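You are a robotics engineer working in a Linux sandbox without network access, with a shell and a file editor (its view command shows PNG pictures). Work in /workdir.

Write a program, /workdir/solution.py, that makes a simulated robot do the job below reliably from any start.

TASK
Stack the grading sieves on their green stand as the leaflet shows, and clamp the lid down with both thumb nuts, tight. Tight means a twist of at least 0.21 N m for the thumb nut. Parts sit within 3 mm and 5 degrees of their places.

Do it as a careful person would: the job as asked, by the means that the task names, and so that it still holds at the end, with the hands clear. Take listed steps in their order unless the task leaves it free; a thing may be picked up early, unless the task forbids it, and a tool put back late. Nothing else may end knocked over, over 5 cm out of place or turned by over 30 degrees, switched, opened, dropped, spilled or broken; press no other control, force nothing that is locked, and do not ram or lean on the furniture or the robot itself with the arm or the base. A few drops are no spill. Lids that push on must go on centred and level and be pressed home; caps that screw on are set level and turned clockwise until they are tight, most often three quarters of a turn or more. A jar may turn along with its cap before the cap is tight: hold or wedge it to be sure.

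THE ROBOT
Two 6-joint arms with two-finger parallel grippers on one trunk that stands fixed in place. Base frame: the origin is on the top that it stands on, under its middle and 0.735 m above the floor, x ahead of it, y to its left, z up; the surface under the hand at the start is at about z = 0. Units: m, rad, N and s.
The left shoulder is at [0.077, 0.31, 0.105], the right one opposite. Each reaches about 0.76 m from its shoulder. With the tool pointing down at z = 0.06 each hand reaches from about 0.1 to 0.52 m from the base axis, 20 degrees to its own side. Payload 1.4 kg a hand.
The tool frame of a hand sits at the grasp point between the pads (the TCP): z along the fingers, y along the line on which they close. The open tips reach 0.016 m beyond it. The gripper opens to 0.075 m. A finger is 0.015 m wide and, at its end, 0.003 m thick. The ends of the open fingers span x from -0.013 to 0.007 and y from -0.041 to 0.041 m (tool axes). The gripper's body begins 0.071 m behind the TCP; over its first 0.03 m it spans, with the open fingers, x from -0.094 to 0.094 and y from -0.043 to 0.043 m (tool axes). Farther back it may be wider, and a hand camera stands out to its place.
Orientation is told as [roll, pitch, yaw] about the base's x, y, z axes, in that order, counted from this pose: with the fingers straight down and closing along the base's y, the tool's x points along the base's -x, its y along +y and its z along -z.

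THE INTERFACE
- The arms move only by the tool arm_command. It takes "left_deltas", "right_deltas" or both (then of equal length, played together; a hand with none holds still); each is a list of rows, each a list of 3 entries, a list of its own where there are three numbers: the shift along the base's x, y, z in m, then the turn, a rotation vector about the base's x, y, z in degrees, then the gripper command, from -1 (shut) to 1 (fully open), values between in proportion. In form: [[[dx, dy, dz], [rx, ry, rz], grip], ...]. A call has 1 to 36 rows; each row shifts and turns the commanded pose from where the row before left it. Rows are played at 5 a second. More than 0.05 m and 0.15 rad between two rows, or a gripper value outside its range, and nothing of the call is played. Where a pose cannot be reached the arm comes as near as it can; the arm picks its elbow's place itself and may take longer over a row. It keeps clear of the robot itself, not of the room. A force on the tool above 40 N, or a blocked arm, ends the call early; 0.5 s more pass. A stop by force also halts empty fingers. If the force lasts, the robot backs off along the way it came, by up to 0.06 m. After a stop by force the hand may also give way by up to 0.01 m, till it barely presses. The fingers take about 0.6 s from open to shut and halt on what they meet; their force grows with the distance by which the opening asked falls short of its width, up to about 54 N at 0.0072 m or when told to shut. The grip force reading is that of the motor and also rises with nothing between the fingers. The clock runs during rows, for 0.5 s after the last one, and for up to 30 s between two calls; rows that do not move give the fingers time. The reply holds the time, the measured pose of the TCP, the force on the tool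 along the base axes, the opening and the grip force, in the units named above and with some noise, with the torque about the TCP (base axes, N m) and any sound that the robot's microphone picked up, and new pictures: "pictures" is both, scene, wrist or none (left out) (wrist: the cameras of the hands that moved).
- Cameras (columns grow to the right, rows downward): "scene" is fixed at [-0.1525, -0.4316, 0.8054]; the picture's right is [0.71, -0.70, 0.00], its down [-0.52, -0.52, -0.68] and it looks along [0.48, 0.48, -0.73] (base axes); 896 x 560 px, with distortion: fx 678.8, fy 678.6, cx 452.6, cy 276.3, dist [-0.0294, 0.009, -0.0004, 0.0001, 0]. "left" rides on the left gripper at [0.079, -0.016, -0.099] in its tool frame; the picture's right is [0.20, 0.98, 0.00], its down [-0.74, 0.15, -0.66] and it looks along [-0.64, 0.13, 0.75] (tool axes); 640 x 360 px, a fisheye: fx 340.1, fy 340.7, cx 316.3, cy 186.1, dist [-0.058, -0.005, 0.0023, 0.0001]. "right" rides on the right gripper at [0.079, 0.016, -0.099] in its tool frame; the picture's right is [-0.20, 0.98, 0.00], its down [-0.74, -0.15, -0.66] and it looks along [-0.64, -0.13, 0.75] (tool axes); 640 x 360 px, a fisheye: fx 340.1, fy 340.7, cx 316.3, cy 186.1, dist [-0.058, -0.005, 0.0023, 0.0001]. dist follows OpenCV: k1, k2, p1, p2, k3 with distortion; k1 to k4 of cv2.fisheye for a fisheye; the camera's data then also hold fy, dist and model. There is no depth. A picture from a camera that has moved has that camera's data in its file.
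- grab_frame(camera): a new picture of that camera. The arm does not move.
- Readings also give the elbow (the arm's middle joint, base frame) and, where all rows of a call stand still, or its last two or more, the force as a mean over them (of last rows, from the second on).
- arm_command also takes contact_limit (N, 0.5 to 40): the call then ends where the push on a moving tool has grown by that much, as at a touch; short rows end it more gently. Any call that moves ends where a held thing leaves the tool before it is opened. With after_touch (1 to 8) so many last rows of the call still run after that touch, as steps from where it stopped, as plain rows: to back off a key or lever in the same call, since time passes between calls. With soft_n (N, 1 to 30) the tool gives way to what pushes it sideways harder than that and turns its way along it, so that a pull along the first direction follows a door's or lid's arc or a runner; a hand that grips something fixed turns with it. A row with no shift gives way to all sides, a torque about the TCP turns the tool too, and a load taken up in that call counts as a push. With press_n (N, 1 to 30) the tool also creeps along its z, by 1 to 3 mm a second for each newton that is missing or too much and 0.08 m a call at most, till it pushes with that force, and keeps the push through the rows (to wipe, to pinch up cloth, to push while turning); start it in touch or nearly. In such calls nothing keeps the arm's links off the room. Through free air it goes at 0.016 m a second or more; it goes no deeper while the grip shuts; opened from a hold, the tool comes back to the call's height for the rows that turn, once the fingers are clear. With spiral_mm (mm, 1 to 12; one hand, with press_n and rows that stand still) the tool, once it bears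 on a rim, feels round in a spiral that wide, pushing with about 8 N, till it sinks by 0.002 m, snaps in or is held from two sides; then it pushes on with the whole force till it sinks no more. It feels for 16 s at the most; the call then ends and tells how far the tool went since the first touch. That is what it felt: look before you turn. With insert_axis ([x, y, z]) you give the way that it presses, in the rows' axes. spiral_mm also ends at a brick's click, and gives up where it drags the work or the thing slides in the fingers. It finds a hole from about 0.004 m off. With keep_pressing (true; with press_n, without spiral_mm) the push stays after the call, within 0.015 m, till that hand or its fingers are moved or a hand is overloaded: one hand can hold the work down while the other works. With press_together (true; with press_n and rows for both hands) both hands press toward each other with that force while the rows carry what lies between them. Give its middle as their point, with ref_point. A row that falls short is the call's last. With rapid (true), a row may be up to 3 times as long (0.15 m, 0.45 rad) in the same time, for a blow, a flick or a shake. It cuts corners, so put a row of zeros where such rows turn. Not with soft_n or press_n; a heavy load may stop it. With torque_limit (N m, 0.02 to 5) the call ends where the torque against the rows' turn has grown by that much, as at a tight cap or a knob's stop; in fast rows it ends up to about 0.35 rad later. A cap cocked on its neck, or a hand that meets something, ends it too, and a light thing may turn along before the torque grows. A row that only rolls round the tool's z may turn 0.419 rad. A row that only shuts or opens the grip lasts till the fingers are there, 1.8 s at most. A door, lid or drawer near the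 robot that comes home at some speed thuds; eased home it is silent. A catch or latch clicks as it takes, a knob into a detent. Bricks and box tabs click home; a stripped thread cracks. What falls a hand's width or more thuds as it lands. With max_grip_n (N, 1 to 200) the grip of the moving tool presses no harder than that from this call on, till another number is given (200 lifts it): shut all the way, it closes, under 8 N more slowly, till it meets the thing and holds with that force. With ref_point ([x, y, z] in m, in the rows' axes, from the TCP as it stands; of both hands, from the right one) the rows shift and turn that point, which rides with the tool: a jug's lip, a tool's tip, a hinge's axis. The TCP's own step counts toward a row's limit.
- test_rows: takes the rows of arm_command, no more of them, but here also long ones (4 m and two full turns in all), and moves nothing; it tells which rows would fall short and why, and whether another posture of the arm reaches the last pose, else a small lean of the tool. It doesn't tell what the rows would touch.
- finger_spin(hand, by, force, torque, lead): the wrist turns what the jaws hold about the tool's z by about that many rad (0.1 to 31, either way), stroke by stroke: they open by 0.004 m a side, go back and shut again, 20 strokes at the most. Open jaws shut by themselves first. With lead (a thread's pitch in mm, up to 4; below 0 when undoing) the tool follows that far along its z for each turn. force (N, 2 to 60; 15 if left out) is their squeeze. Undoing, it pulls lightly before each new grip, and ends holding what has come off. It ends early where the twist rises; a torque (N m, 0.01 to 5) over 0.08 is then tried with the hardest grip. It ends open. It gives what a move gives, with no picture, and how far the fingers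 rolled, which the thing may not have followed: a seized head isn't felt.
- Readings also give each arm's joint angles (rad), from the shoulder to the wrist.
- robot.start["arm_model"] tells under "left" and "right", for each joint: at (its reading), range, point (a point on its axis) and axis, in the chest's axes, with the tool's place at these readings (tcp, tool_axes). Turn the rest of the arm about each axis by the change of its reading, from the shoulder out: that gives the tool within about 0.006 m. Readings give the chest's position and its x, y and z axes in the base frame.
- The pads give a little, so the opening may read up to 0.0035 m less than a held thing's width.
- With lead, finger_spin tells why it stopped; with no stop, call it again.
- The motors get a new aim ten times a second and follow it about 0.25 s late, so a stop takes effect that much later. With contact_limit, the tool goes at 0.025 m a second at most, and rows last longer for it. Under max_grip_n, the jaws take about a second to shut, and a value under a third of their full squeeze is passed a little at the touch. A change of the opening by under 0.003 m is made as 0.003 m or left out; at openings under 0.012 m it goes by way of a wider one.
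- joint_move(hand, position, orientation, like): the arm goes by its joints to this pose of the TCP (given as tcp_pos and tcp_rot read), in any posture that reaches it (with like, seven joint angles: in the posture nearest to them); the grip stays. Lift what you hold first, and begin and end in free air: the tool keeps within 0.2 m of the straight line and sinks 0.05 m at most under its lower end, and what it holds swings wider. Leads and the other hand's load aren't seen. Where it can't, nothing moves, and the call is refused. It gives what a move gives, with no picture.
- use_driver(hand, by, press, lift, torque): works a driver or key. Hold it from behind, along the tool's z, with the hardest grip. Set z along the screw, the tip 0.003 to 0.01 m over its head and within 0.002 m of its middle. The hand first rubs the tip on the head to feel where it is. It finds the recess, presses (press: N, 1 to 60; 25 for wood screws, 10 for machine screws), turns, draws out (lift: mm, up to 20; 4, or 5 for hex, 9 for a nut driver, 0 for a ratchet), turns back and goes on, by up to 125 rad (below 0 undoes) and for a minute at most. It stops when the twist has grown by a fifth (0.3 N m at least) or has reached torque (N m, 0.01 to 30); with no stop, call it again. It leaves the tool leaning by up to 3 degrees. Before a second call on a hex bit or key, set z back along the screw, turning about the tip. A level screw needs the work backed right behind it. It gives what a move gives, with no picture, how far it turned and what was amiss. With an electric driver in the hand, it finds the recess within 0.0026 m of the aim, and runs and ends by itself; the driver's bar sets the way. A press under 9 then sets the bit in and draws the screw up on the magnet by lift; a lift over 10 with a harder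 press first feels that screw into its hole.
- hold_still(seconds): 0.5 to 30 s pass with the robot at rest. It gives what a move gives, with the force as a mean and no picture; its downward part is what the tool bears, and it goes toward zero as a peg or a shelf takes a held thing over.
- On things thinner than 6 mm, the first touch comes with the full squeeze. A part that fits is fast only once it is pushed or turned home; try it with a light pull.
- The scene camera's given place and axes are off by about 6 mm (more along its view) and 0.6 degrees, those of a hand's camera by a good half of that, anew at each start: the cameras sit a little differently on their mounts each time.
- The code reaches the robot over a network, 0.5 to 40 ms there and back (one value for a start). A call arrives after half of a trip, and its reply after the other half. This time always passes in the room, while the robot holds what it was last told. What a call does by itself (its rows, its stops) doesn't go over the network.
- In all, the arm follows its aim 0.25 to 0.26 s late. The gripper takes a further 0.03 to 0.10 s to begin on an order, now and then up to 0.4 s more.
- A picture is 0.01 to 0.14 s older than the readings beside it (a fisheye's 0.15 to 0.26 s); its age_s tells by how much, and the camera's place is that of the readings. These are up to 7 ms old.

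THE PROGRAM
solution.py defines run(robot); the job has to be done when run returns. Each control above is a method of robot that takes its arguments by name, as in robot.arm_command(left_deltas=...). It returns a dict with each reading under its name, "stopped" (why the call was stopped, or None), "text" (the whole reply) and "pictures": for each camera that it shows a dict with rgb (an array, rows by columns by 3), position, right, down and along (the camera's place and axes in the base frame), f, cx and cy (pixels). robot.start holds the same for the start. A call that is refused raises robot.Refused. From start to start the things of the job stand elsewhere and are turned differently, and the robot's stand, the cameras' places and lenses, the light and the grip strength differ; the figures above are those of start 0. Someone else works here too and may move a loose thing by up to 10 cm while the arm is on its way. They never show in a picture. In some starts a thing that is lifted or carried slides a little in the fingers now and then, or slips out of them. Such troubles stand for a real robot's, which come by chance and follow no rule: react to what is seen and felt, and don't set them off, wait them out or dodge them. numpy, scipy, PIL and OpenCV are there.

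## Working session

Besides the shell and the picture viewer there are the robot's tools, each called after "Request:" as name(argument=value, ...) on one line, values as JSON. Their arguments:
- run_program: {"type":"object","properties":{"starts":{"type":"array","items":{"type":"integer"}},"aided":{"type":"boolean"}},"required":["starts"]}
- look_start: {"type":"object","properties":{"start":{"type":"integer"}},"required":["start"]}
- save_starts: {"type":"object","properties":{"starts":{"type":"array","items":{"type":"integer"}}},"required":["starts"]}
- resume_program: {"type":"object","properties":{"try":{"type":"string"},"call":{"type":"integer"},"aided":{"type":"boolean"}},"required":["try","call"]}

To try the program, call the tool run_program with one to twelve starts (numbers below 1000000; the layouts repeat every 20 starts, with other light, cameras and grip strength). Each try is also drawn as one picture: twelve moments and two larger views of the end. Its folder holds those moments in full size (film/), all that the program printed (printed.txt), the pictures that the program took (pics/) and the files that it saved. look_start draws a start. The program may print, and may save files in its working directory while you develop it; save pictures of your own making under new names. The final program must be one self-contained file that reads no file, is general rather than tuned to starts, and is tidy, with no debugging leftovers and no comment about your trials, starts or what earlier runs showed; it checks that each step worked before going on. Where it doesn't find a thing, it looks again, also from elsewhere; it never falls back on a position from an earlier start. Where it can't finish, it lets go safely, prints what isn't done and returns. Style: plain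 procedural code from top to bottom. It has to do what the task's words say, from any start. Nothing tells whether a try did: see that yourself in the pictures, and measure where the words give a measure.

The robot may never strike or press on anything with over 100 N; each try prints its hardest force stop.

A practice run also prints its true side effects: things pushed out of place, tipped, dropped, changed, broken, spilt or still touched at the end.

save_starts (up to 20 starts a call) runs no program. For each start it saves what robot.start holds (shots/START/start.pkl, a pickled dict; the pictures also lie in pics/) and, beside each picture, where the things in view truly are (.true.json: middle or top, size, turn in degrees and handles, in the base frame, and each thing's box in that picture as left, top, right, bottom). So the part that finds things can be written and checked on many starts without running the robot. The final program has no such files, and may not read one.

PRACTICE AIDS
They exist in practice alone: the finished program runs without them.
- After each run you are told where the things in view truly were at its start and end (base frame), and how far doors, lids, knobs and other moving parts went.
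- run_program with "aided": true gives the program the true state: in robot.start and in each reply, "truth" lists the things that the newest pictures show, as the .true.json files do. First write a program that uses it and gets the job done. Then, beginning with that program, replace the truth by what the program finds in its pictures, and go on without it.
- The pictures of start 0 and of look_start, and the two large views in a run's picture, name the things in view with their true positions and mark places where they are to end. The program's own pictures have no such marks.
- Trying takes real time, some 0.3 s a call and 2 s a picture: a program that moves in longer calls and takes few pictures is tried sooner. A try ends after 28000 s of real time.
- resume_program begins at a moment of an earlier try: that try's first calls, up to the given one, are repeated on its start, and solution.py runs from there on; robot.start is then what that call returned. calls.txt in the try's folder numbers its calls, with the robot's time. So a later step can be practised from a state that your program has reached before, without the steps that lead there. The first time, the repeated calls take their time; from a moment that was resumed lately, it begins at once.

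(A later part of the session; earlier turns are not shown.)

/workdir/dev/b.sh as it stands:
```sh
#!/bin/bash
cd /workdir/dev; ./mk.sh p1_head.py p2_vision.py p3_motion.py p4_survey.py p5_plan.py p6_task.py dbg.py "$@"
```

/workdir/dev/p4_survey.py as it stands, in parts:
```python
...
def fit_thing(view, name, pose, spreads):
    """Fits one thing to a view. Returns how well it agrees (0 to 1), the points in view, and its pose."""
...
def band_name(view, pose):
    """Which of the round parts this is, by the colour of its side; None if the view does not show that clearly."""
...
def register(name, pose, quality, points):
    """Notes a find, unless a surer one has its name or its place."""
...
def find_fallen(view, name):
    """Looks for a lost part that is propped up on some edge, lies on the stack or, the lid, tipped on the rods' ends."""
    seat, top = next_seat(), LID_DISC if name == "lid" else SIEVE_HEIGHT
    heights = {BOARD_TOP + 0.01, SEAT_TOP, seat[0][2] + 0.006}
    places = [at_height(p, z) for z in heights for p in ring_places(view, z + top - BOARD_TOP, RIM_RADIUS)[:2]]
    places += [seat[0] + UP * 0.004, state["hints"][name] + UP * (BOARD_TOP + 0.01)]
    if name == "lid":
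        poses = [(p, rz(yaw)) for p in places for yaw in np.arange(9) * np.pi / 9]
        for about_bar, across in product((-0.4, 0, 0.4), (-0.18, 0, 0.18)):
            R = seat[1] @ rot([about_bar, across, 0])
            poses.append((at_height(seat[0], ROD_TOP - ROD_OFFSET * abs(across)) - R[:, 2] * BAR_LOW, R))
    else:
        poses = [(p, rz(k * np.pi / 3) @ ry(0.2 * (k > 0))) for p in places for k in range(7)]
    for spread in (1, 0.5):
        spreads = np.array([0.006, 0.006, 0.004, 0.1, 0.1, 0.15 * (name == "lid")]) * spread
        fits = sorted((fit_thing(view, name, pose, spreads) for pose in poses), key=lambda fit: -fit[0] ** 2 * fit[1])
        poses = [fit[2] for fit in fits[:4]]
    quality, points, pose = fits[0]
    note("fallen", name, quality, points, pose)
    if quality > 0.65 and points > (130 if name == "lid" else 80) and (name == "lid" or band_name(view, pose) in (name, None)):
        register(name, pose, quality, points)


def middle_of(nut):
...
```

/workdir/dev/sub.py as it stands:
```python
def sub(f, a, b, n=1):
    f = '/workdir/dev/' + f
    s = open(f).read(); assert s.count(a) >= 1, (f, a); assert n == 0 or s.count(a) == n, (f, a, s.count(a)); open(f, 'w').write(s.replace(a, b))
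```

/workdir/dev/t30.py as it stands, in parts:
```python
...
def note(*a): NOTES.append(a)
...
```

```bash
cat /tmp/a.txt /tmp/b.txt | cut -c10- | sed 's/  */ /g'
```

```text
556 9 pan 0.75 107 FOUND [344. 141. 33.] tilt 1 err [ 1. 0. -1.] 0 4.2s
556 23 fine 0.80 156 FOUND [381. 140. 64.] tilt 7 err [ 1. -0. -1.] 6 7.3s
556 50 coarse 0.74 156 FOUND [358. 140. 137.] tilt 0 err [ 1. 0. -0.] 0 5.3s
556 64 lid 0.79 221 FOUND [381. 137. 181.] tilt 20 err [ 1. 0. -0.] 21 10.6s
556 70 lid 0.42 126 [392. 136. 17.] tilt 2 err [116. 2. -1.] 12 11.4s
556 71 lid 0.80 217 FOUND [280. 135. 18.] tilt 14 err [-2. 1. -0.] 12 11.3s
556 72 lid 0.39 216 [386. 137. 158.] tilt 1 err [109. 2. 140.] 12 8.6s
556 73 lid 0.80 217 FOUND [280. 135. 18.] tilt 14 err [-2. 1. -1.] 12 9.8s
556 74 lid 0.42 212 [380. 138. 163.] tilt 4 err [104. 4. 145.] 12 8.1s
556 75 lid 0.56 90 [382. 138. 21.] tilt 3 err [105. 5. 3.] 12 11.9s
556 76 lid 0.74 221 FOUND [281. 135. 18.] tilt 14 err [-1. 1. -1.] 12 12.0s
556 77 lid 0.81 30 [356. 159. 169.] tilt 2 err [ 79. 25. 151.] 12 9.8s
556 78 lid 0.87 58 [378. 139. 155.] tilt 0 err [101. 5. 137.] 12 7.7s
556 79 lid 0.65 87 [324. 175. 171.] tilt 10 err [ 48. 37. 153.] 12 8.4s
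556 80 lid 0.62 162 [340. -58. 44.] tilt 9 err [ 66. -191. 26.] 12 8.4s
556 81 lid 0.62 122 [152. -10. 167.] tilt 9 err [-125. -147. 149.] 12 8.4s
556 82 lid 0.20 194 [588. 347. 33.] tilt 6 err [310. 215. 15.] 12 10.4s
556 83 lid 0.36 147 [517. 283. 27.] tilt 3 err [239. 149. 9.] 12 10.8s
556 84 lid 0.65 36 [387. 145. 19.] tilt 5 err [108. 10. 1.] 12 6.1s
556 85 lid 0.50 102 [249. -48. 156.] tilt 10 err [ -26. -179. 138.] 12 7.0s
556 86 lid 0.44 143 [576. 270. 29.] tilt 8 err [301. 137. 10.] 12 7.3s
556 87 lid 0.66 25 [ 527. -241. 168.] tilt 4 err [ 252. -375. 150.] 12 4.3s
556 88 lid 0.22 127 [ 81. 601. 34.] tilt 2 err [-197. 466. 16.] 12 6.8s
556 89 lid 0.39 207 [ 193. -629. 35.] tilt 9 err [ -82. -761. 17.] 12 5.1s
556 90 lid 0.42 125 [390. 136. 18.] tilt 3 err [114. 3. -0.] 12 10.0s
556 91 lid 0.78 219 FOUND [281. 134. 18.] tilt 14 err [-1. 0. -1.] 12 10.2s
556 92 lid 0.44 124 [383. 138. 158.] tilt 3 err [105. 3. 140.] 12 10.7s
556 93 lid 0.45 126 [384. 135. 14.] tilt 10 err [110. 1. -4.] 12 10.6s
556 94 lid 0.71 209 FOUND [280. 135. 18.] tilt 14 err [-2. 1. -0.] 12 10.8s
556 95 lid 0.47 166 [367. 133. 182.] tilt 29 err [100. -1. 162.] 12 9.6s
556 96 lid 0.79 222 FOUND [281. 134. 18.] tilt 14 err [-2. 1. -1.] 12 9.4s
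556 97 lid 0.38 177 [377. 135. 168.] tilt 10 err [103. -0. 150.] 12 9.6s
556 99 lid 0.54 85 [457. -16. 176.] tilt 9 err [ 176. -151. 158.] 12 7.3s
556 100 lid 0.52 147 [381. 133. 167.] tilt 13 err [108. -4. 149.] 12 8.4s
556 101 lid 0.73 220 FOUND [281. 135. 17.] tilt 14 err [-1. 1. -1.] 12 11.4s
556 102 lid 0.40 161 [376. 136. 166.] tilt 6 err [101. 1. 148.] 12 9.3s
556 104 lid 0.71 148 FOUND [308. 249. 40.] tilt 15 err [ 36. 115. 21.] 12 8.6s
556 105 lid 0.41 213 [381. 138. 161.] tilt 3 err [105. 4. 143.] 12 7.6s
556 106 lid 0.78 213 FOUND [281. 134. 18.] tilt 14 err [-1. 0. -1.] 12 11.0s
556 107 lid 0.53 85 [601. 173. 168.] tilt 9 err [326. 41. 150.] 12 9.7s
557 9 pan 0.78 106 FOUND [312. 41. 33.] tilt 0 err [ 1. 0. -1.] 0 5.2s
557 23 fine 0.76 152 FOUND [317. 43. 69.] tilt 0 err [-0. 0. -0.] 0 6.0s
557 34 medium 0.65 150 FOUND [ 280. -191. 7.] tilt 0 err [ 1. 1. -2.] 0 6.4s
557 40 medium 0.75 156 FOUND [344. 39. 99.] tilt 5 err [ 1. -1. -1.] 5 7.6s
557 54 coarse 0.76 143 FOUND [311. 43. 136.] tilt 0 err [ 1. 0. -1.] 0 5.0s
557 68 lid 0.75 213 FOUND [339. 41. 181.] tilt 13 err [ 0. -0. 1.] 14 9.2s
558 10 pan 0.76 120 FOUND [339. 44. 32.] tilt 7 err [1. 0. 0.] 7 6.0s
558 34 fine 0.80 148 FOUND [318. 53. 69.] tilt 0 err [-0. 0. -0.] 0 7.7s
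558 48 medium 0.73 155 FOUND [336. 39. 102.] tilt 24 err [-0. 0. 0.] 23 5.7s
558 49 medium 0.87 65 [237. 220. 10.] tilt 1 err [-106. 176. -90.] 23 6.4s
558 50 medium 0.35 125 [116. 92. 31.] tilt 18 err [-234. 49. -70.] 23 5.8s
558 51 medium 0.78 89 FOUND [334. 39. 103.] tilt 23 err [-2. -0. 1.] 23 5.6s
558 52 medium 0.56 110 [335. 37. 103.] tilt 24 err [-2. -2. 1.] 23 4.4s
558 53 medium 0.81 156 [239. 220. 8.] tilt 0 err [-105. 176. -92.] 23 3.9s
558 54 medium 0.71 90 FOUND [337. 38. 101.] tilt 23 err [ 1. -1. -1.] 23 4.7s
558 55 medium 0.70 84 [237. 194. 19.] tilt 2 err [-108. 151. -81.] 23 6.2s
558 56 medium 0.29 131 [ 187. -200. 100.] tilt 12 err [-157. -248. -0.] 23 4.2s
558 57 medium 0.33 110 [ 271. -549. 19.] tilt 11 err [ -73. -597. -82.] 23 6.1s
558 58 medium 0.90 19 [227. 221. 19.] tilt 2 err [-117. 177. -81.] 23 5.1s
558 59 medium 0.21 114 [358. 319. 105.] tilt 9 err [ 18. 275. 4.] 23 5.9s
558 60 medium 0.28 81 [559. 173. 20.] tilt 16 err [214. 124. -80.] 23 5.7s
558 61 medium 0.35 91 [ 414. -555. 32.] tilt 9 err None 23 5.3s
558 62 medium 0.52 27 [345. 394. 19.] tilt 11 err None 23 4.7s
558 63 medium 0.32 144 [ 213. -619. 16.] tilt 8 err None 23 6.8s
558 77 coarse 0.75 155 FOUND [337. 53. 135.] tilt 19 err [0. 0. 0.] 19 5.5s
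558 91 lid 0.79 212 FOUND [320. 48. 172.] tilt 2 err [0. 1. 2.] 0 9.0s
559 6 pan 0.74 120 FOUND [360. 100. 34.] tilt 1 err [-0. 0. 0.] 0 6.4s
559 20 fine 0.74 156 FOUND [370. 100. 67.] tilt 22 err [ 1. 0. -0.] 21 7.4s
559 34 medium 0.63 127 [347. 91. 101.] tilt 1 err [ 0. -1. -2.] 0 5.5s
559 48 coarse 0.73 156 FOUND [379. 97. 132.] tilt 7 err [ 1. -0. -1.] 7 5.1s
559 72 lid 0.47 208 [383. 97. 159.] tilt 3 err [225. -1. 157.] 143 9.4s
559 73 lid 0.80 95 [381. 95. 156.] tilt 1 err [221. -3. 154.] 143 9.7s
559 74 lid 0.78 74 [127. -75. 171.] tilt 9 err [ -32. -176. 169.] 143 11.1s
559 75 lid 0.64 72 [381. 96. 19.] tilt 6 err [221. 0. 17.] 143 9.6s
559 76 lid 0.66 105 [386. 103. 157.] tilt 3 err [226. 5. 155.] 143 9.8s
559 77 lid 0.52 167 [379. 98. 190.] tilt 33 err [231. -0. 184.] 143 11.6s
559 78 lid 0.39 206 [364. 95. 172.] tilt 6 err [207. -3. 170.] 143 9.7s
559 79 lid 0.65 71 [381. 95. 20.] tilt 6 err [222. -1. 18.] 143 9.6s
559 80 lid 0.46 116 [450. -44. 167.] tilt 8 err [ 293. -142. 165.] 143 12.5s
559 81 lid 0.39 161 [356. -45. 169.] tilt 13 err [ 199. -146. 166.] 143 8.7s
559 82 lid 0.79 50 [382. 93. 168.] tilt 3 err [222. -3. 166.] 143 7.6s
559 83 lid 0.65 52 [385. 100. 22.] tilt 2 err [226. 2. 20.] 143 11.2s
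559 84 lid 0.77 60 [383. 95. 157.] tilt 3 err [223. -3. 155.] 143 6.8s
559 85 lid 0.62 71 [387. 108. 22.] tilt 6 err [226. 9. 20.] 143 10.5s
559 86 lid 0.47 169 [382. 95. 192.] tilt 33 err [234. -3. 186.] 143 9.4s
559 87 lid 0.47 184 [379. 102. 168.] tilt 9 err [222. 1. 166.] 143 7.8s
559 88 lid 0.36 153 [226. 185. 163.] tilt 5 err [ 69. 87. 161.] 143 10.1s
559 89 lid 0.64 71 [380. 96. 19.] tilt 6 err [221. 0. 17.] 143 8.9s
559 90 lid 0.50 93 [348. 96. 17.] tilt 5 err [191. -1. 15.] 143 10.3s
559 91 lid 0.77 56 [386. 95. 157.] tilt 3 err [226. -3. 155.] 143 6.8s
559 92 lid 0.42 151 [371. 96. 173.] tilt 5 err [214. -2. 171.] 143 10.9s
559 93 lid 0.40 212 [380. 96. 162.] tilt 5 err [223. -1. 160.] 143 8.7s
559 94 lid 0.60 72 [381. 95. 19.] tilt 6 err [222. -0. 17.] 143 9.4s
559 95 lid 0.78 71 [128. -79. 171.] tilt 9 err [ -31. -180. 169.] 143 9.9s
559 96 lid 0.59 70 [381. 89. 164.] tilt 10 err [220. -5. 162.] 143 9.3s
559 97 lid 0.61 79 [369. 160. 171.] tilt 9 err [209. 59. 169.] 143 9.6s
559 98 lid 0.53 171 [372. 94. 185.] tilt 32 err [224. -3. 179.] 143 8.8s
559 99 lid 0.38 213 [383. 99. 158.] tilt 1 err [225. 2. 156.] 143 8.1s
559 100 lid 0.50 115 [385. 91. 21.] tilt 2 err [226. -6. 19.] 143 13.4s
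559 101 lid 0.63 71 [380. 97. 18.] tilt 6 err [221. 1. 16.] 143 8.6s
559 102 lid 0.63 76 [384. 94. 155.] tilt 0 err [225. -4. 153.] 143 9.4s
559 104 lid 0.84 152 FOUND [ 335. -163. 170.] tilt 10 err [ 176. -264. 168.] 143 11.1s
559 105 lid 0.41 213 [385. 97. 157.] tilt 2 err [227. -0. 155.] 143 9.5s
559 106 lid 0.49 109 [331. 121. 159.] tilt 5 err [173. 24. 157.] 143 9.8s
559 107 lid 0.55 72 [389. 93. 17.] tilt 3 err [230. -4. 15.] 143 9.0s
559 108 lid 0.76 100 [382. 95. 155.] tilt 0 err [222. -2. 153.] 143 9.1s
560 6 pan 0.79 120 FOUND [399. 97. 27.] tilt 1 err [-0. 0. -0.] 0 5.9s
560 20 fine 0.69 156 FOUND [400. 96. 60.] tilt 1 err [ 0. -1. -1.] 0 7.7s
560 34 medium 0.69 154 FOUND [385. 95. 102.] tilt 20 err [1. 0. 0.] 20 4.9s
560 35 medium 0.58 111 [299. 239. 18.] tilt 2 err [-93. 143. -82.] 20 6.4s
560 36 medium 0.70 156 [285. 267. 10.] tilt 0 err [-106. 171. -90.] 20 6.2s
560 50 coarse 0.74 134 FOUND [353. 96. 137.] tilt 1 err [ 1. 0. -0.] 0 4.6s
560 64 lid 0.78 205 FOUND [400. 96. 181.] tilt 20 err [ 0. 0. -0.] 21 11.0s
560 70 lid 0.73 206 FOUND [398. 98. 163.] tilt 1 err [ 2. -0. 1.] 0 7.8s
560 76 lid 0.79 221 FOUND [398. 98. 181.] tilt 21 err [ 1. 0. -0.] 21 10.3s
561 13 pan 0.77 103 FOUND [306. 149. 34.] tilt 0 err [-0. -0. -0.] 0 3.7s
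561 14 pan 0.74 120 FOUND [307. 149. 33.] tilt 1 err [ 0. -0. -1.] 0 5.1s
561 17 pan 0.81 64 [231. 300. 19.] tilt 2 err [-64. 155. -14.] 10 4.1s
561 18 pan 0.75 120 FOUND [302. 146. 31.] tilt 11 err [ 3. -0. -2.] 10 5.3s
561 19 pan 0.80 87 FOUND [300. 146. 33.] tilt 11 err [ 1. -0. -1.] 10 4.4s
561 20 pan 0.77 102 FOUND [299. 147. 33.] tilt 10 err [-0. 1. -0.] 10 5.6s
561 21 pan 0.66 120 [242. 316. 9.] tilt 0 err [-53. 171. -24.] 10 4.6s
561 22 pan 0.65 89 [305. 152. 30.] tilt 13 err [ 5. 5. -3.] 10 2.7s
561 23 pan 0.53 112 [298. 146. 31.] tilt 8 err [-0. 1. -3.] 10 5.1s
561 24 pan 0.76 52 [258. 466. 17.] tilt 2 err [-38. 322. -16.] 10 1.4s
561 25 pan 0.69 117 FOUND [299. 146. 33.] tilt 9 err [ 1. -1. -0.] 10 4.5s
561 26 pan 0.63 115 [261. 475. 9.] tilt 1 err [-34. 329. -24.] 10 3.9s
561 27 pan 0.64 120 [ 236. -215. 11.] tilt 1 err [ -60. -360. -22.] 10 3.6s
561 28 pan 0.36 113 [496. 264. 39.] tilt 12 err [199. 115. 5.] 10 2.9s
561 29 pan 0.37 96 [ 503. -145. 20.] tilt 7 err [ 205. -290. -13.] 10 3.7s
561 30 pan 0.23 111 [538. 540. 20.] tilt 8 err [246. 395. -13.] 10 3.4s
561 31 pan 0.18 114 [510. 625. 23.] tilt 14 err None 10 0.9s
561 32 pan 0.45 76 [ 419. -473. 17.] tilt 6 err [ 122. -619. -17.] 10 1.4s
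561 33 pan 0.38 110 [ 277. -496. 17.] tilt 12 err [ -22. -643. -17.] 10 1.5s
561 34 pan 0.79 66 [232. 302. 18.] tilt 2 err [-63. 157. -15.] 10 2.1s
561 35 pan 0.71 120 FOUND [300. 146. 31.] tilt 10 err [ 1. -0. -2.] 10 2.7s
561 36 pan 0.81 107 FOUND [300. 145. 33.] tilt 10 err [ 1. -1. 0.] 10 1.9s
561 37 pan 0.57 86 [134. 130. 32.] tilt 17 err [-167. -16. -2.] 10 2.0s
561 38 pan 0.67 120 [242. 316. 9.] tilt 0 err [-53. 171. -24.] 10 2.0s
561 39 pan 0.66 89 FOUND [306. 154. 29.] tilt 13 err [ 6. 7. -4.] 10 1.6s
561 40 pan 0.73 120 FOUND [300. 146. 33.] tilt 11 err [ 1. 0. -1.] 10 2.0s
561 41 pan 0.79 51 [257. 466. 17.] tilt 2 err [-38. 322. -16.] 10 1.1s
561 42 pan 0.71 120 FOUND [298. 145. 34.] tilt 9 err [ 0. -1. 0.] 10 1.8s
561 43 pan 0.56 111 [256. 470. 13.] tilt 3 err [-39. 325. -20.] 10 0.9s
561 44 pan 0.64 120 [ 233. -216. 10.] tilt 1 err [ -62. -362. -23.] 10 1.3s
561 45 pan 0.78 29 [257. 463. 17.] tilt 8 err [-40. 319. -16.] 10 1.2s
561 46 pan 0.38 94 [ 503. -144. 20.] tilt 7 err [ 205. -290. -13.] 10 1.4s
561 47 pan 0.38 118 [513. 320. 19.] tilt 14 err [215. 170. -14.] 10 1.5s
561 48 pan 0.27 111 [614. 665. 12.] tilt 9 err None 10 1.3s
561 49 pan 0.41 76 [ 420. -470. 18.] tilt 9 err [ 122. -616. -15.] 10 1.3s
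561 50 pan 0.38 120 [ 195. -550. 20.] tilt 5 err [ -99. -696. -13.] 10 1.4s
561 51 pan 0.78 68 [230. 299. 19.] tilt 2 err [-64. 154. -14.] 10 1.8s
561 52 pan 0.72 120 FOUND [299. 146. 32.] tilt 10 err [ 0. 0. -1.] 10 1.8s
561 53 pan 0.76 108 FOUND [300. 144. 34.] tilt 11 err [ 1. -1. 0.] 10 2.0s
561 54 pan 0.57 86 [136. 127. 32.] tilt 17 err [-166. -19. -2.] 10 1.9s
```

```bash
cd /workdir/dev && python3 - <<'E'
from sub import sub
sub('p4_survey.py','''        fits = sorted((fit_thing(view, name, pose, spreads) for pose in poses), key=lambda fit: -fit[0] ** 2 * fit[1])
        poses = [fit[2] for fit in fits[:4]]
    quality, points, pose = fits[0]
    note("fallen", name, quality, points, pose)
    if quality > 0.65 and points > (130 if name == "lid" else 80) and (name == "lid" or band_name(view, pose) in (name, None)):
        register(name, pose, quality, points)
''','''        fits = sorted((fit_thing(view, name, pose, spreads) for pose in poses), key=lambda fit: -fit[0] ** 2 * fit[1])
        fits = [fit for fit in fits if name == "lid" or band_name(view, fit[2]) in (name, None)]
        poses = [fit[2] for fit in fits[:4]]
    for quality, points, pose in fits[:1]:
        note("fallen", name, quality, points, pose)
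        if quality > 0.62 and points > (170 if name == "lid" else 80):
            register(name, pose, quality, points)
''')
E
./b.sh
```

```text
(no output)
```

Request:
run_program(starts=[562,563,564,565,566,567,568,569,570,571,572,573])

```text
start 562: the program ran to its end; ended at 835 s after 538 calls; force stops 0; side effects: none; picture: runs/051_start562/film.png
truly, at the start (base frame, m): catch pan middle [0.231, -0.124, 0.03], turned -90.0 degrees; fine sieve middle [0.348, 0.376, 0.03], turned -95.0 degrees; medium sieve middle [0.24, -0.263, 0.03], turned 142.0 degrees; coarse sieve middle [0.231, 0.216, 0.03], turned -90.0 degrees; clamp lid middle [0.391, -0.159, 0.03], turned -78.0 degrees; thumb nut middle [0.23, 0.132, 0.018], turned -145.0 degrees; thumb nut middle [0.491, 0.232, 0.009], turned -175.0 degrees; sieve leaflet middle [0.571, -0.107, 0.133], turned -89.0 degrees; sieve stand middle [0.341, 0.046, 0.101], turned -90.0 degrees; sieve work board middle [0.301, 0.046, 0.005], turned -90.0 degrees
truly, at the end (base frame, m): catch pan middle [0.342, 0.047, 0.048], turned -26.0 degrees; fine sieve middle [0.342, 0.047, 0.082], turned -157.0 degrees; medium sieve middle [0.342, 0.046, 0.116], turned 134.0 degrees; coarse sieve middle [0.341, 0.046, 0.15], turned -173.0 degrees; clamp lid middle [0.341, 0.045, 0.183], turned -90.0 degrees; thumb nut middle [0.341, 0.116, 0.189], turned -153.0 degrees; thumb nut middle [0.341, -0.024, 0.189], turned 44.0 degrees
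c97 Trying again: the medium is not where it was.
c446 The grader is stacked and both nuts are tight.
c446 ! calls 446 looks 88 real 1201 s

start 563: the program ran to its end; ended at 822 s after 565 calls; force stops 0; side effects: none; picture: runs/051_start563/film.png
truly, at the start (base frame, m): catch pan middle [0.231, 0.026, 0.03], turned -90.0 degrees; fine sieve middle [0.381, 0.522, 0.03], turned 115.0 degrees; medium sieve middle [0.241, -0.105, 0.03], turned 95.0 degrees; coarse sieve middle [0.231, 0.366, 0.03], turned -90.0 degrees; clamp lid middle [0.36, -0.058, 0.03], turned 89.0 degrees; thumb nut middle [0.239, 0.485, 0.018], turned -177.0 degrees; thumb nut middle [0.425, 0.365, 0.018], turned 148.0 degrees; sieve work board middle [0.301, 0.196, 0.005], turned -90.0 degrees; sieve stand middle [0.341, 0.196, 0.101], turned -90.0 degrees
truly, at the end (base frame, m): catch pan middle [0.342, 0.196, 0.048], turned -92.0 degrees; fine sieve middle [0.342, 0.197, 0.082], turned -27.0 degrees; medium sieve middle [0.341, 0.197, 0.116], turned 144.0 degrees; coarse sieve middle [0.34, 0.196, 0.15], turned -119.0 degrees; clamp lid middle [0.34, 0.196, 0.183], turned 90.0 degrees; thumb nut middle [0.34, 0.126, 0.189], turned 69.0 degrees; thumb nut middle [0.341, 0.266, 0.189], turned 56.0 degrees; sieve work board middle [0.301, 0.196, 0.005], turned -90.0 degrees; sieve stand middle [0.341, 0.196, 0.101], turned -91.0 degrees
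c487 The grader is stacked and both nuts are tight.
c487 ! calls 487 looks 78 real 1288 s

start 564: the program ran to its end; ended at 728 s after 496 calls; force stops 0; side effects: none; picture: runs/051_start564/film.png
truly, at the start (base frame, m): catch pan middle [0.231, 0.026, 0.03], turned -90.0 degrees; fine sieve middle [0.324, 0.563, 0.03], turned 55.0 degrees; medium sieve middle [0.257, -0.203, 0.03], turned 117.0 degrees; coarse sieve middle [0.231, 0.366, 0.03], turned -90.0 degrees; clamp lid middle [0.391, -0.009, 0.03], turned -78.0 degrees; thumb nut middle [0.439, 0.486, 0.018], turned 94.0 degrees; thumb nut middle [0.384, 0.324, 0.018], turned -34.0 degrees; sieve work board middle [0.301, 0.196, 0.005], turned -90.0 degrees; sieve stand middle [0.341, 0.196, 0.101], turned -90.0 degrees; sieve leaflet middle [0.57, 0.048, 0.133], turned -90.0 degrees
truly, at the end (base frame, m): catch pan middle [0.342, 0.196, 0.048], turned -102.0 degrees; fine sieve middle [0.342, 0.196, 0.082], turned -31.0 degrees; medium sieve middle [0.341, 0.196, 0.116], turned 155.0 degrees; coarse sieve middle [0.341, 0.197, 0.15], turned -108.0 degrees; clamp lid middle [0.341, 0.197, 0.183], turned -91.0 degrees; thumb nut middle [0.341, 0.126, 0.189], turned 70.0 degrees; thumb nut middle [0.341, 0.266, 0.189], turned -6.0 degrees; sieve work board middle [0.301, 0.196, 0.005], turned -90.0 degrees; sieve stand middle [0.341, 0.196, 0.101], turned -90.0 degrees
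c409 The grader is stacked and both nuts are tight.
c409 ! calls 409 looks 83 real 1097 s

start 565: the program ran to its end; ended at 897 s after 598 calls; force stops 0; side effects: none; picture: runs/051_start565/film.png
truly, at the start (base frame, m): catch pan middle [0.231, -0.024, 0.03], turned -90.0 degrees; fine sieve middle [0.387, 0.463, 0.03], turned -170.0 degrees; medium sieve middle [0.21, -0.208, 0.03], turned 111.0 degrees; coarse sieve middle [0.231, 0.316, 0.03], turned -90.0 degrees; clamp lid middle [0.391, -0.059, 0.03], turned -78.0 degrees; thumb nut middle [0.342, 0.347, 0.018], turned -168.0 degrees; thumb nut middle [0.435, 0.198, 0.018], turned 103.0 degrees; sieve stand middle [0.341, 0.146, 0.101], turned -90.0 degrees; sieve work board middle [0.301, 0.146, 0.005], turned -90.0 degrees; sieve leaflet middle [0.574, 0.03, 0.133], turned -91.0 degrees
truly, at the end (base frame, m): catch pan middle [0.342, 0.146, 0.048], turned -78.0 degrees; fine sieve middle [0.343, 0.146, 0.082], turned 127.0 degrees; medium sieve middle [0.343, 0.145, 0.116], turned 168.0 degrees; coarse sieve middle [0.342, 0.146, 0.15], turned -88.0 degrees; clamp lid middle [0.342, 0.147, 0.183], turned -90.0 degrees; thumb nut middle [0.342, 0.216, 0.189], turned 147.0 degrees; thumb nut middle [0.341, 0.076, 0.189], turned 155.0 degrees; sieve work board middle [0.301, 0.146, 0.005], turned -90.0 degrees; sieve stand middle [0.342, 0.146, 0.101], turned -90.0 degrees
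c514 The grader is stacked and both nuts are tight.
c514 ! calls 514 looks 83 real 1389 s

start 566: the program ran to its end; ended at 796 s after 543 calls; force stops 0; side effects: none; picture: runs/051_start566/film.png
truly, at the start (base frame, m): catch pan middle [0.287, -0.092, 0.03], turned 74.0 degrees; fine sieve middle [0.341, 0.42, 0.03], turned 40.0 degrees; medium sieve middle [0.287, -0.261, 0.03], turned 64.0 degrees; coarse sieve middle [0.324, 0.253, 0.03], turned -89.0 degrees; clamp lid middle [0.441, -0.109, 0.03], turned -78.0 degrees; thumb nut middle [0.453, 0.373, 0.018], turned 72.0 degrees; thumb nut middle [0.556, 0.266, 0.009], turned 62.0 degrees; sieve leaflet middle [0.625, -0.032, 0.133], turned -91.0 degrees; sieve work board middle [0.351, 0.096, 0.005], turned -90.0 degrees; sieve stand middle [0.391, 0.096, 0.101], turned -90.0 degrees
truly, at the end (base frame, m): catch pan middle [0.392, 0.096, 0.048], turned 102.0 degrees; fine sieve middle [0.392, 0.097, 0.082], turned -34.0 degrees; medium sieve middle [0.392, 0.097, 0.116], turned 146.0 degrees; coarse sieve middle [0.391, 0.097, 0.15], turned -105.0 degrees; clamp lid middle [0.391, 0.097, 0.183], turned -91.0 degrees; thumb nut middle [0.391, 0.026, 0.189], turned -95.0 degrees; thumb nut middle [0.391, 0.166, 0.189], turned 39.0 degrees
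c127 Trying again: the coarse is not where it was.
c460 The grader is stacked and both nuts are tight.
c460 ! calls 460 looks 82 real 1172 s

start 567: the program ran to its end; ended at 911 s after 628 calls; force stops 0; side effects: none; picture: runs/051_start567/film.png
truly, at the start (base frame, m): catch pan middle [0.305, -0.083, 0.03], turned 88.0 degrees; fine sieve middle [0.382, 0.432, 0.03], turned 178.0 degrees; medium sieve middle [0.262, -0.253, 0.03], turned 156.0 degrees; coarse sieve middle [0.317, 0.292, 0.03], turned -65.0 degrees; clamp lid middle [0.441, -0.109, 0.03], turned -78.0 degrees; thumb nut middle [0.294, 0.121, 0.018], turned -29.0 degrees; thumb nut middle [0.509, 0.239, 0.013], turned 118.0 degrees; sieve stand middle [0.391, 0.096, 0.101], turned -90.0 degrees; sieve work board middle [0.351, 0.096, 0.005], turned -90.0 degrees; sieve leaflet middle [0.621, -0.008, 0.133], turned -89.0 degrees
truly, at the end (base frame, m): catch pan middle [0.392, 0.096, 0.048], turned 105.0 degrees; fine sieve middle [0.393, 0.095, 0.082], turned 117.0 degrees; medium sieve middle [0.393, 0.096, 0.116], turned -113.0 degrees; coarse sieve middle [0.393, 0.096, 0.15], turned -117.0 degrees; clamp lid middle [0.392, 0.096, 0.183], turned -90.0 degrees; thumb nut middle [0.391, 0.026, 0.189], turned -110.0 degrees; thumb nut middle [0.392, 0.166, 0.189], turned 41.0 degrees
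c534 The grader is stacked and both nuts are tight.
c534 ! calls 534 looks 93 real 1396 s

start 568: the program ran to its end; ended at 779 s after 529 calls; force stops 0; side effects: none; picture: runs/051_start568/film.png
truly, at the start (base frame, m): catch pan middle [0.236, -0.057, 0.03], turned -76.0 degrees; fine sieve middle [0.338, 0.513, 0.03], turned -154.0 degrees; medium sieve middle [0.298, -0.253, 0.03], turned 52.0 degrees; coarse sieve middle [0.231, 0.316, 0.03], turned -90.0 degrees; clamp lid middle [0.391, -0.059, 0.03], turned -78.0 degrees; thumb nut middle [0.429, 0.375, 0.018], turned -8.0 degrees; thumb nut middle [0.495, 0.291, 0.009], turned -93.0 degrees; sieve work board middle [0.301, 0.146, 0.005], turned -90.0 degrees; sieve stand middle [0.341, 0.146, 0.101], turned -90.0 degrees; sieve leaflet middle [0.569, 0.046, 0.133], turned -89.0 degrees
truly, at the end (base frame, m): catch pan middle [0.342, 0.146, 0.048], turned -49.0 degrees; fine sieve middle [0.343, 0.146, 0.082], turned 135.0 degrees; medium sieve middle [0.343, 0.146, 0.116], turned 100.0 degrees; coarse sieve middle [0.342, 0.146, 0.15], turned -163.0 degrees; clamp lid middle [0.341, 0.146, 0.183], turned -90.0 degrees; thumb nut middle [0.341, 0.076, 0.189], turned -163.0 degrees; thumb nut middle [0.341, 0.216, 0.189], turned -45.0 degrees; sieve work board middle [0.301, 0.146, 0.005], turned -90.0 degrees; sieve stand middle [0.341, 0.146, 0.101], turned -90.0 degrees
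c207 Trying again: the first nut is not where it was.
c447 The grader is stacked and both nuts are tight.
c447 ! calls 447 looks 80 real 1176 s

start 569: the program ran to its end; ended at 965 s after 650 calls; force stops 0; side effects: none; picture: runs/051_start569/film.png
truly, at the start (base frame, m): catch pan middle [0.245, -0.137, 0.03], turned 170.0 degrees; fine sieve middle [0.256, 0.41, 0.03], turned -31.0 degrees; medium sieve middle [0.269, -0.329, 0.03], turned 86.0 degrees; coarse sieve middle [0.274, 0.208, 0.03], turned 2.0 degrees; clamp lid middle [0.391, -0.159, 0.03], turned -78.0 degrees; thumb nut middle [0.412, 0.297, 0.018], turned 96.0 degrees; thumb nut middle [0.459, 0.231, 0.013], turned -23.0 degrees; sieve stand middle [0.341, 0.046, 0.101], turned -90.0 degrees; sieve leaflet middle [0.566, -0.074, 0.133], turned -90.0 degrees; sieve work board middle [0.301, 0.046, 0.005], turned -90.0 degrees
truly, at the end (base frame, m): catch pan middle [0.342, 0.046, 0.048], turned -162.0 degrees; fine sieve middle [0.343, 0.046, 0.082], turned -163.0 degrees; medium sieve middle [0.342, 0.046, 0.116], turned -150.0 degrees; coarse sieve middle [0.341, 0.046, 0.15], turned 31.0 degrees; clamp lid middle [0.341, 0.045, 0.183], turned -90.0 degrees; thumb nut middle [0.341, -0.024, 0.189], turned -48.0 degrees; thumb nut middle [0.341, 0.116, 0.189], turned 26.0 degrees
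c555 The grader is stacked and both nuts are tight.
c555 ! calls 555 looks 94 real 1403 s

start 570: the program ran to its end; ended at 904 s after 633 calls; force stops 0; side effects: none; picture: runs/051_start570/film.png
truly, at the start (base frame, m): catch pan middle [0.281, -0.074, 0.03], turned -90.0 degrees; fine sieve middle [0.413, 0.415, 0.03], turned -88.0 degrees; medium sieve middle [0.286, -0.203, 0.03], turned -74.0 degrees; coarse sieve middle [0.281, 0.266, 0.03], turned -90.0 degrees; clamp lid middle [0.441, -0.109, 0.03], turned -78.0 degrees; thumb nut middle [0.405, 0.308, 0.018], turned 83.0 degrees; thumb nut middle [0.41, 0.217, 0.018], turned -13.0 degrees; sieve stand middle [0.391, 0.096, 0.101], turned -90.0 degrees; sieve work board middle [0.351, 0.096, 0.005], turned -90.0 degrees; sieve leaflet middle [0.617, -0.04, 0.133], turned -90.0 degrees
truly, at the end (base frame, m): catch pan middle [0.392, 0.096, 0.048], turned -62.0 degrees; fine sieve middle [0.392, 0.097, 0.082], turned -173.0 degrees; medium sieve middle [0.392, 0.097, 0.116], turned -49.0 degrees; coarse sieve middle [0.391, 0.097, 0.15], turned -163.0 degrees; clamp lid middle [0.391, 0.097, 0.183], turned -91.0 degrees; thumb nut middle [0.391, 0.026, 0.189], turned -32.0 degrees; thumb nut middle [0.392, 0.166, 0.189], turned 67.0 degrees
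c57 Trying again: the fine is not where it was.
c145 Trying again: the left arm did not get there (stopped in row 5 (left hand): the held thing left the tool; the commanded pose is now the measured one).
c333 Trying again: the left arm did not get there (stopped in row 5 (left hand): the held thing left the tool; the commanded pose is now the measured one).
c537 The grader is stacked and both nuts are tight.
c537 ! calls 537 looks 91 real 1320 s

start 571: the program ran to its end; ended at 800 s after 542 calls; force stops 0; side effects: none; picture: runs/051_start571/film.png
truly, at the start (base frame, m): catch pan middle [0.244, -0.027, 0.03], turned 85.0 degrees; fine sieve middle [0.443, 0.373, 0.03], turned -96.0 degrees; medium sieve middle [0.263, -0.223, 0.03], turned -174.0 degrees; coarse sieve middle [0.231, 0.316, 0.03], turned -90.0 degrees; clamp lid middle [0.391, -0.059, 0.03], turned -78.0 degrees; thumb nut middle [0.313, 0.306, 0.018], turned -169.0 degrees; thumb nut middle [0.386, 0.28, 0.018], turned -5.0 degrees; sieve stand middle [0.341, 0.146, 0.101], turned -90.0 degrees; sieve work board middle [0.301, 0.146, 0.005], turned -90.0 degrees; sieve leaflet middle [0.573, 0.044, 0.133], turned -90.0 degrees
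truly, at the end (base frame, m): catch pan middle [0.342, 0.146, 0.048], turned 106.0 degrees; fine sieve middle [0.343, 0.147, 0.082], turned -148.0 degrees; medium sieve middle [0.342, 0.147, 0.116], turned -115.0 degrees; coarse sieve middle [0.342, 0.147, 0.15], turned -153.0 degrees; clamp lid middle [0.341, 0.147, 0.183], turned -90.0 degrees; thumb nut middle [0.341, 0.076, 0.189], turned 97.0 degrees; thumb nut middle [0.341, 0.216, 0.189], turned 42.0 degrees; sieve work board middle [0.301, 0.146, 0.005], turned -90.0 degrees; sieve stand middle [0.341, 0.146, 0.101], turned -90.0 degrees
c458 The grader is stacked and both nuts are tight.
c458 ! calls 458 looks 83 real 1198 s

start 572: the program ran to its end; ended at 930 s after 620 calls; force stops 0; side effects: none; picture: runs/051_start572/film.png
truly, at the start (base frame, m): catch pan middle [0.231, 0.026, 0.03], turned -90.0 degrees; fine sieve middle [0.404, 0.519, 0.03], turned 138.0 degrees; medium sieve middle [0.269, -0.202, 0.03], turned -63.0 degrees; coarse sieve middle [0.229, 0.466, 0.03], turned 75.0 degrees; clamp lid middle [0.391, -0.009, 0.03], turned -78.0 degrees; thumb nut middle [0.358, 0.394, 0.018], turned 2.0 degrees; thumb nut middle [0.461, 0.355, 0.01], turned 28.0 degrees; sieve work board middle [0.301, 0.196, 0.005], turned -90.0 degrees; sieve stand middle [0.341, 0.196, 0.101], turned -90.0 degrees; sieve leaflet middle [0.573, 0.075, 0.133], turned -91.0 degrees
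truly, at the end (base frame, m): catch pan middle [0.342, 0.195, 0.048], turned -62.0 degrees; fine sieve middle [0.341, 0.195, 0.082], turned -25.0 degrees; medium sieve middle [0.341, 0.195, 0.116], turned -120.0 degrees; coarse sieve middle [0.342, 0.196, 0.15], turned -28.0 degrees; clamp lid middle [0.342, 0.196, 0.183], turned -90.0 degrees; thumb nut middle [0.341, 0.126, 0.189], turned -99.0 degrees; thumb nut middle [0.342, 0.266, 0.189], turned 61.0 degrees; sieve work board middle [0.301, 0.196, 0.005], turned -90.0 degrees; sieve stand middle [0.341, 0.196, 0.101], turned -90.0 degrees
c96 Trying again: the medium has slipped.
c103 Trying again: the medium is not where it was.
c109 Trying again: the medium is not where it was.
c114 Trying again: the medium is not where it was.
c523 The grader is stacked and both nuts are tight.
c523 ! calls 523 looks 92 real 1313 s

start 573: the program ran to its end; ended at 1513 s after 1027 calls; force stops 0; side effects: none; picture: runs/051_start573/film.png
truly, at the start (base frame, m): catch pan middle [0.281, 0.026, 0.03], turned -90.0 degrees; fine sieve middle [0.41, 0.505, 0.03], turned 101.0 degrees; medium sieve middle [0.289, -0.17, 0.03], turned -122.0 degrees; coarse sieve middle [0.347, 0.354, 0.03], turned -88.0 degrees; clamp lid middle [0.441, -0.009, 0.03], turned -78.0 degrees; thumb nut middle [0.294, 0.124, 0.018], turned -121.0 degrees; thumb nut middle [0.518, 0.359, 0.015], turned -91.0 degrees; sieve work board middle [0.351, 0.196, 0.005], turned -90.0 degrees; sieve stand middle [0.391, 0.196, 0.101], turned -90.0 degrees; sieve leaflet middle [0.62, -0.002, 0.133], turned -89.0 degrees
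truly, at the end (base frame, m): catch pan middle [0.392, 0.195, 0.048], turned -71.0 degrees; fine sieve middle [0.392, 0.196, 0.082], turned 19.0 degrees; medium sieve middle [0.391, 0.197, 0.116], turned -75.0 degrees; coarse sieve middle [0.391, 0.196, 0.15], turned -79.0 degrees; clamp lid middle [0.391, 0.196, 0.183], turned -90.0 degrees; thumb nut middle [0.391, 0.126, 0.189], turned 140.0 degrees; thumb nut middle [0.392, 0.266, 0.189], turned -168.0 degrees; sieve work board middle [0.351, 0.196, 0.005], turned -90.0 degrees; sieve stand middle [0.391, 0.196, 0.101], turned -90.0 degrees
c404 Trying again: no hand can take the second nut as it lies.
c543 Trying again: no hand can take the second nut as it lies.
c872 The grader is stacked and both nuts are tight.
c872 ! calls 872 looks 153 real 1924 s
```

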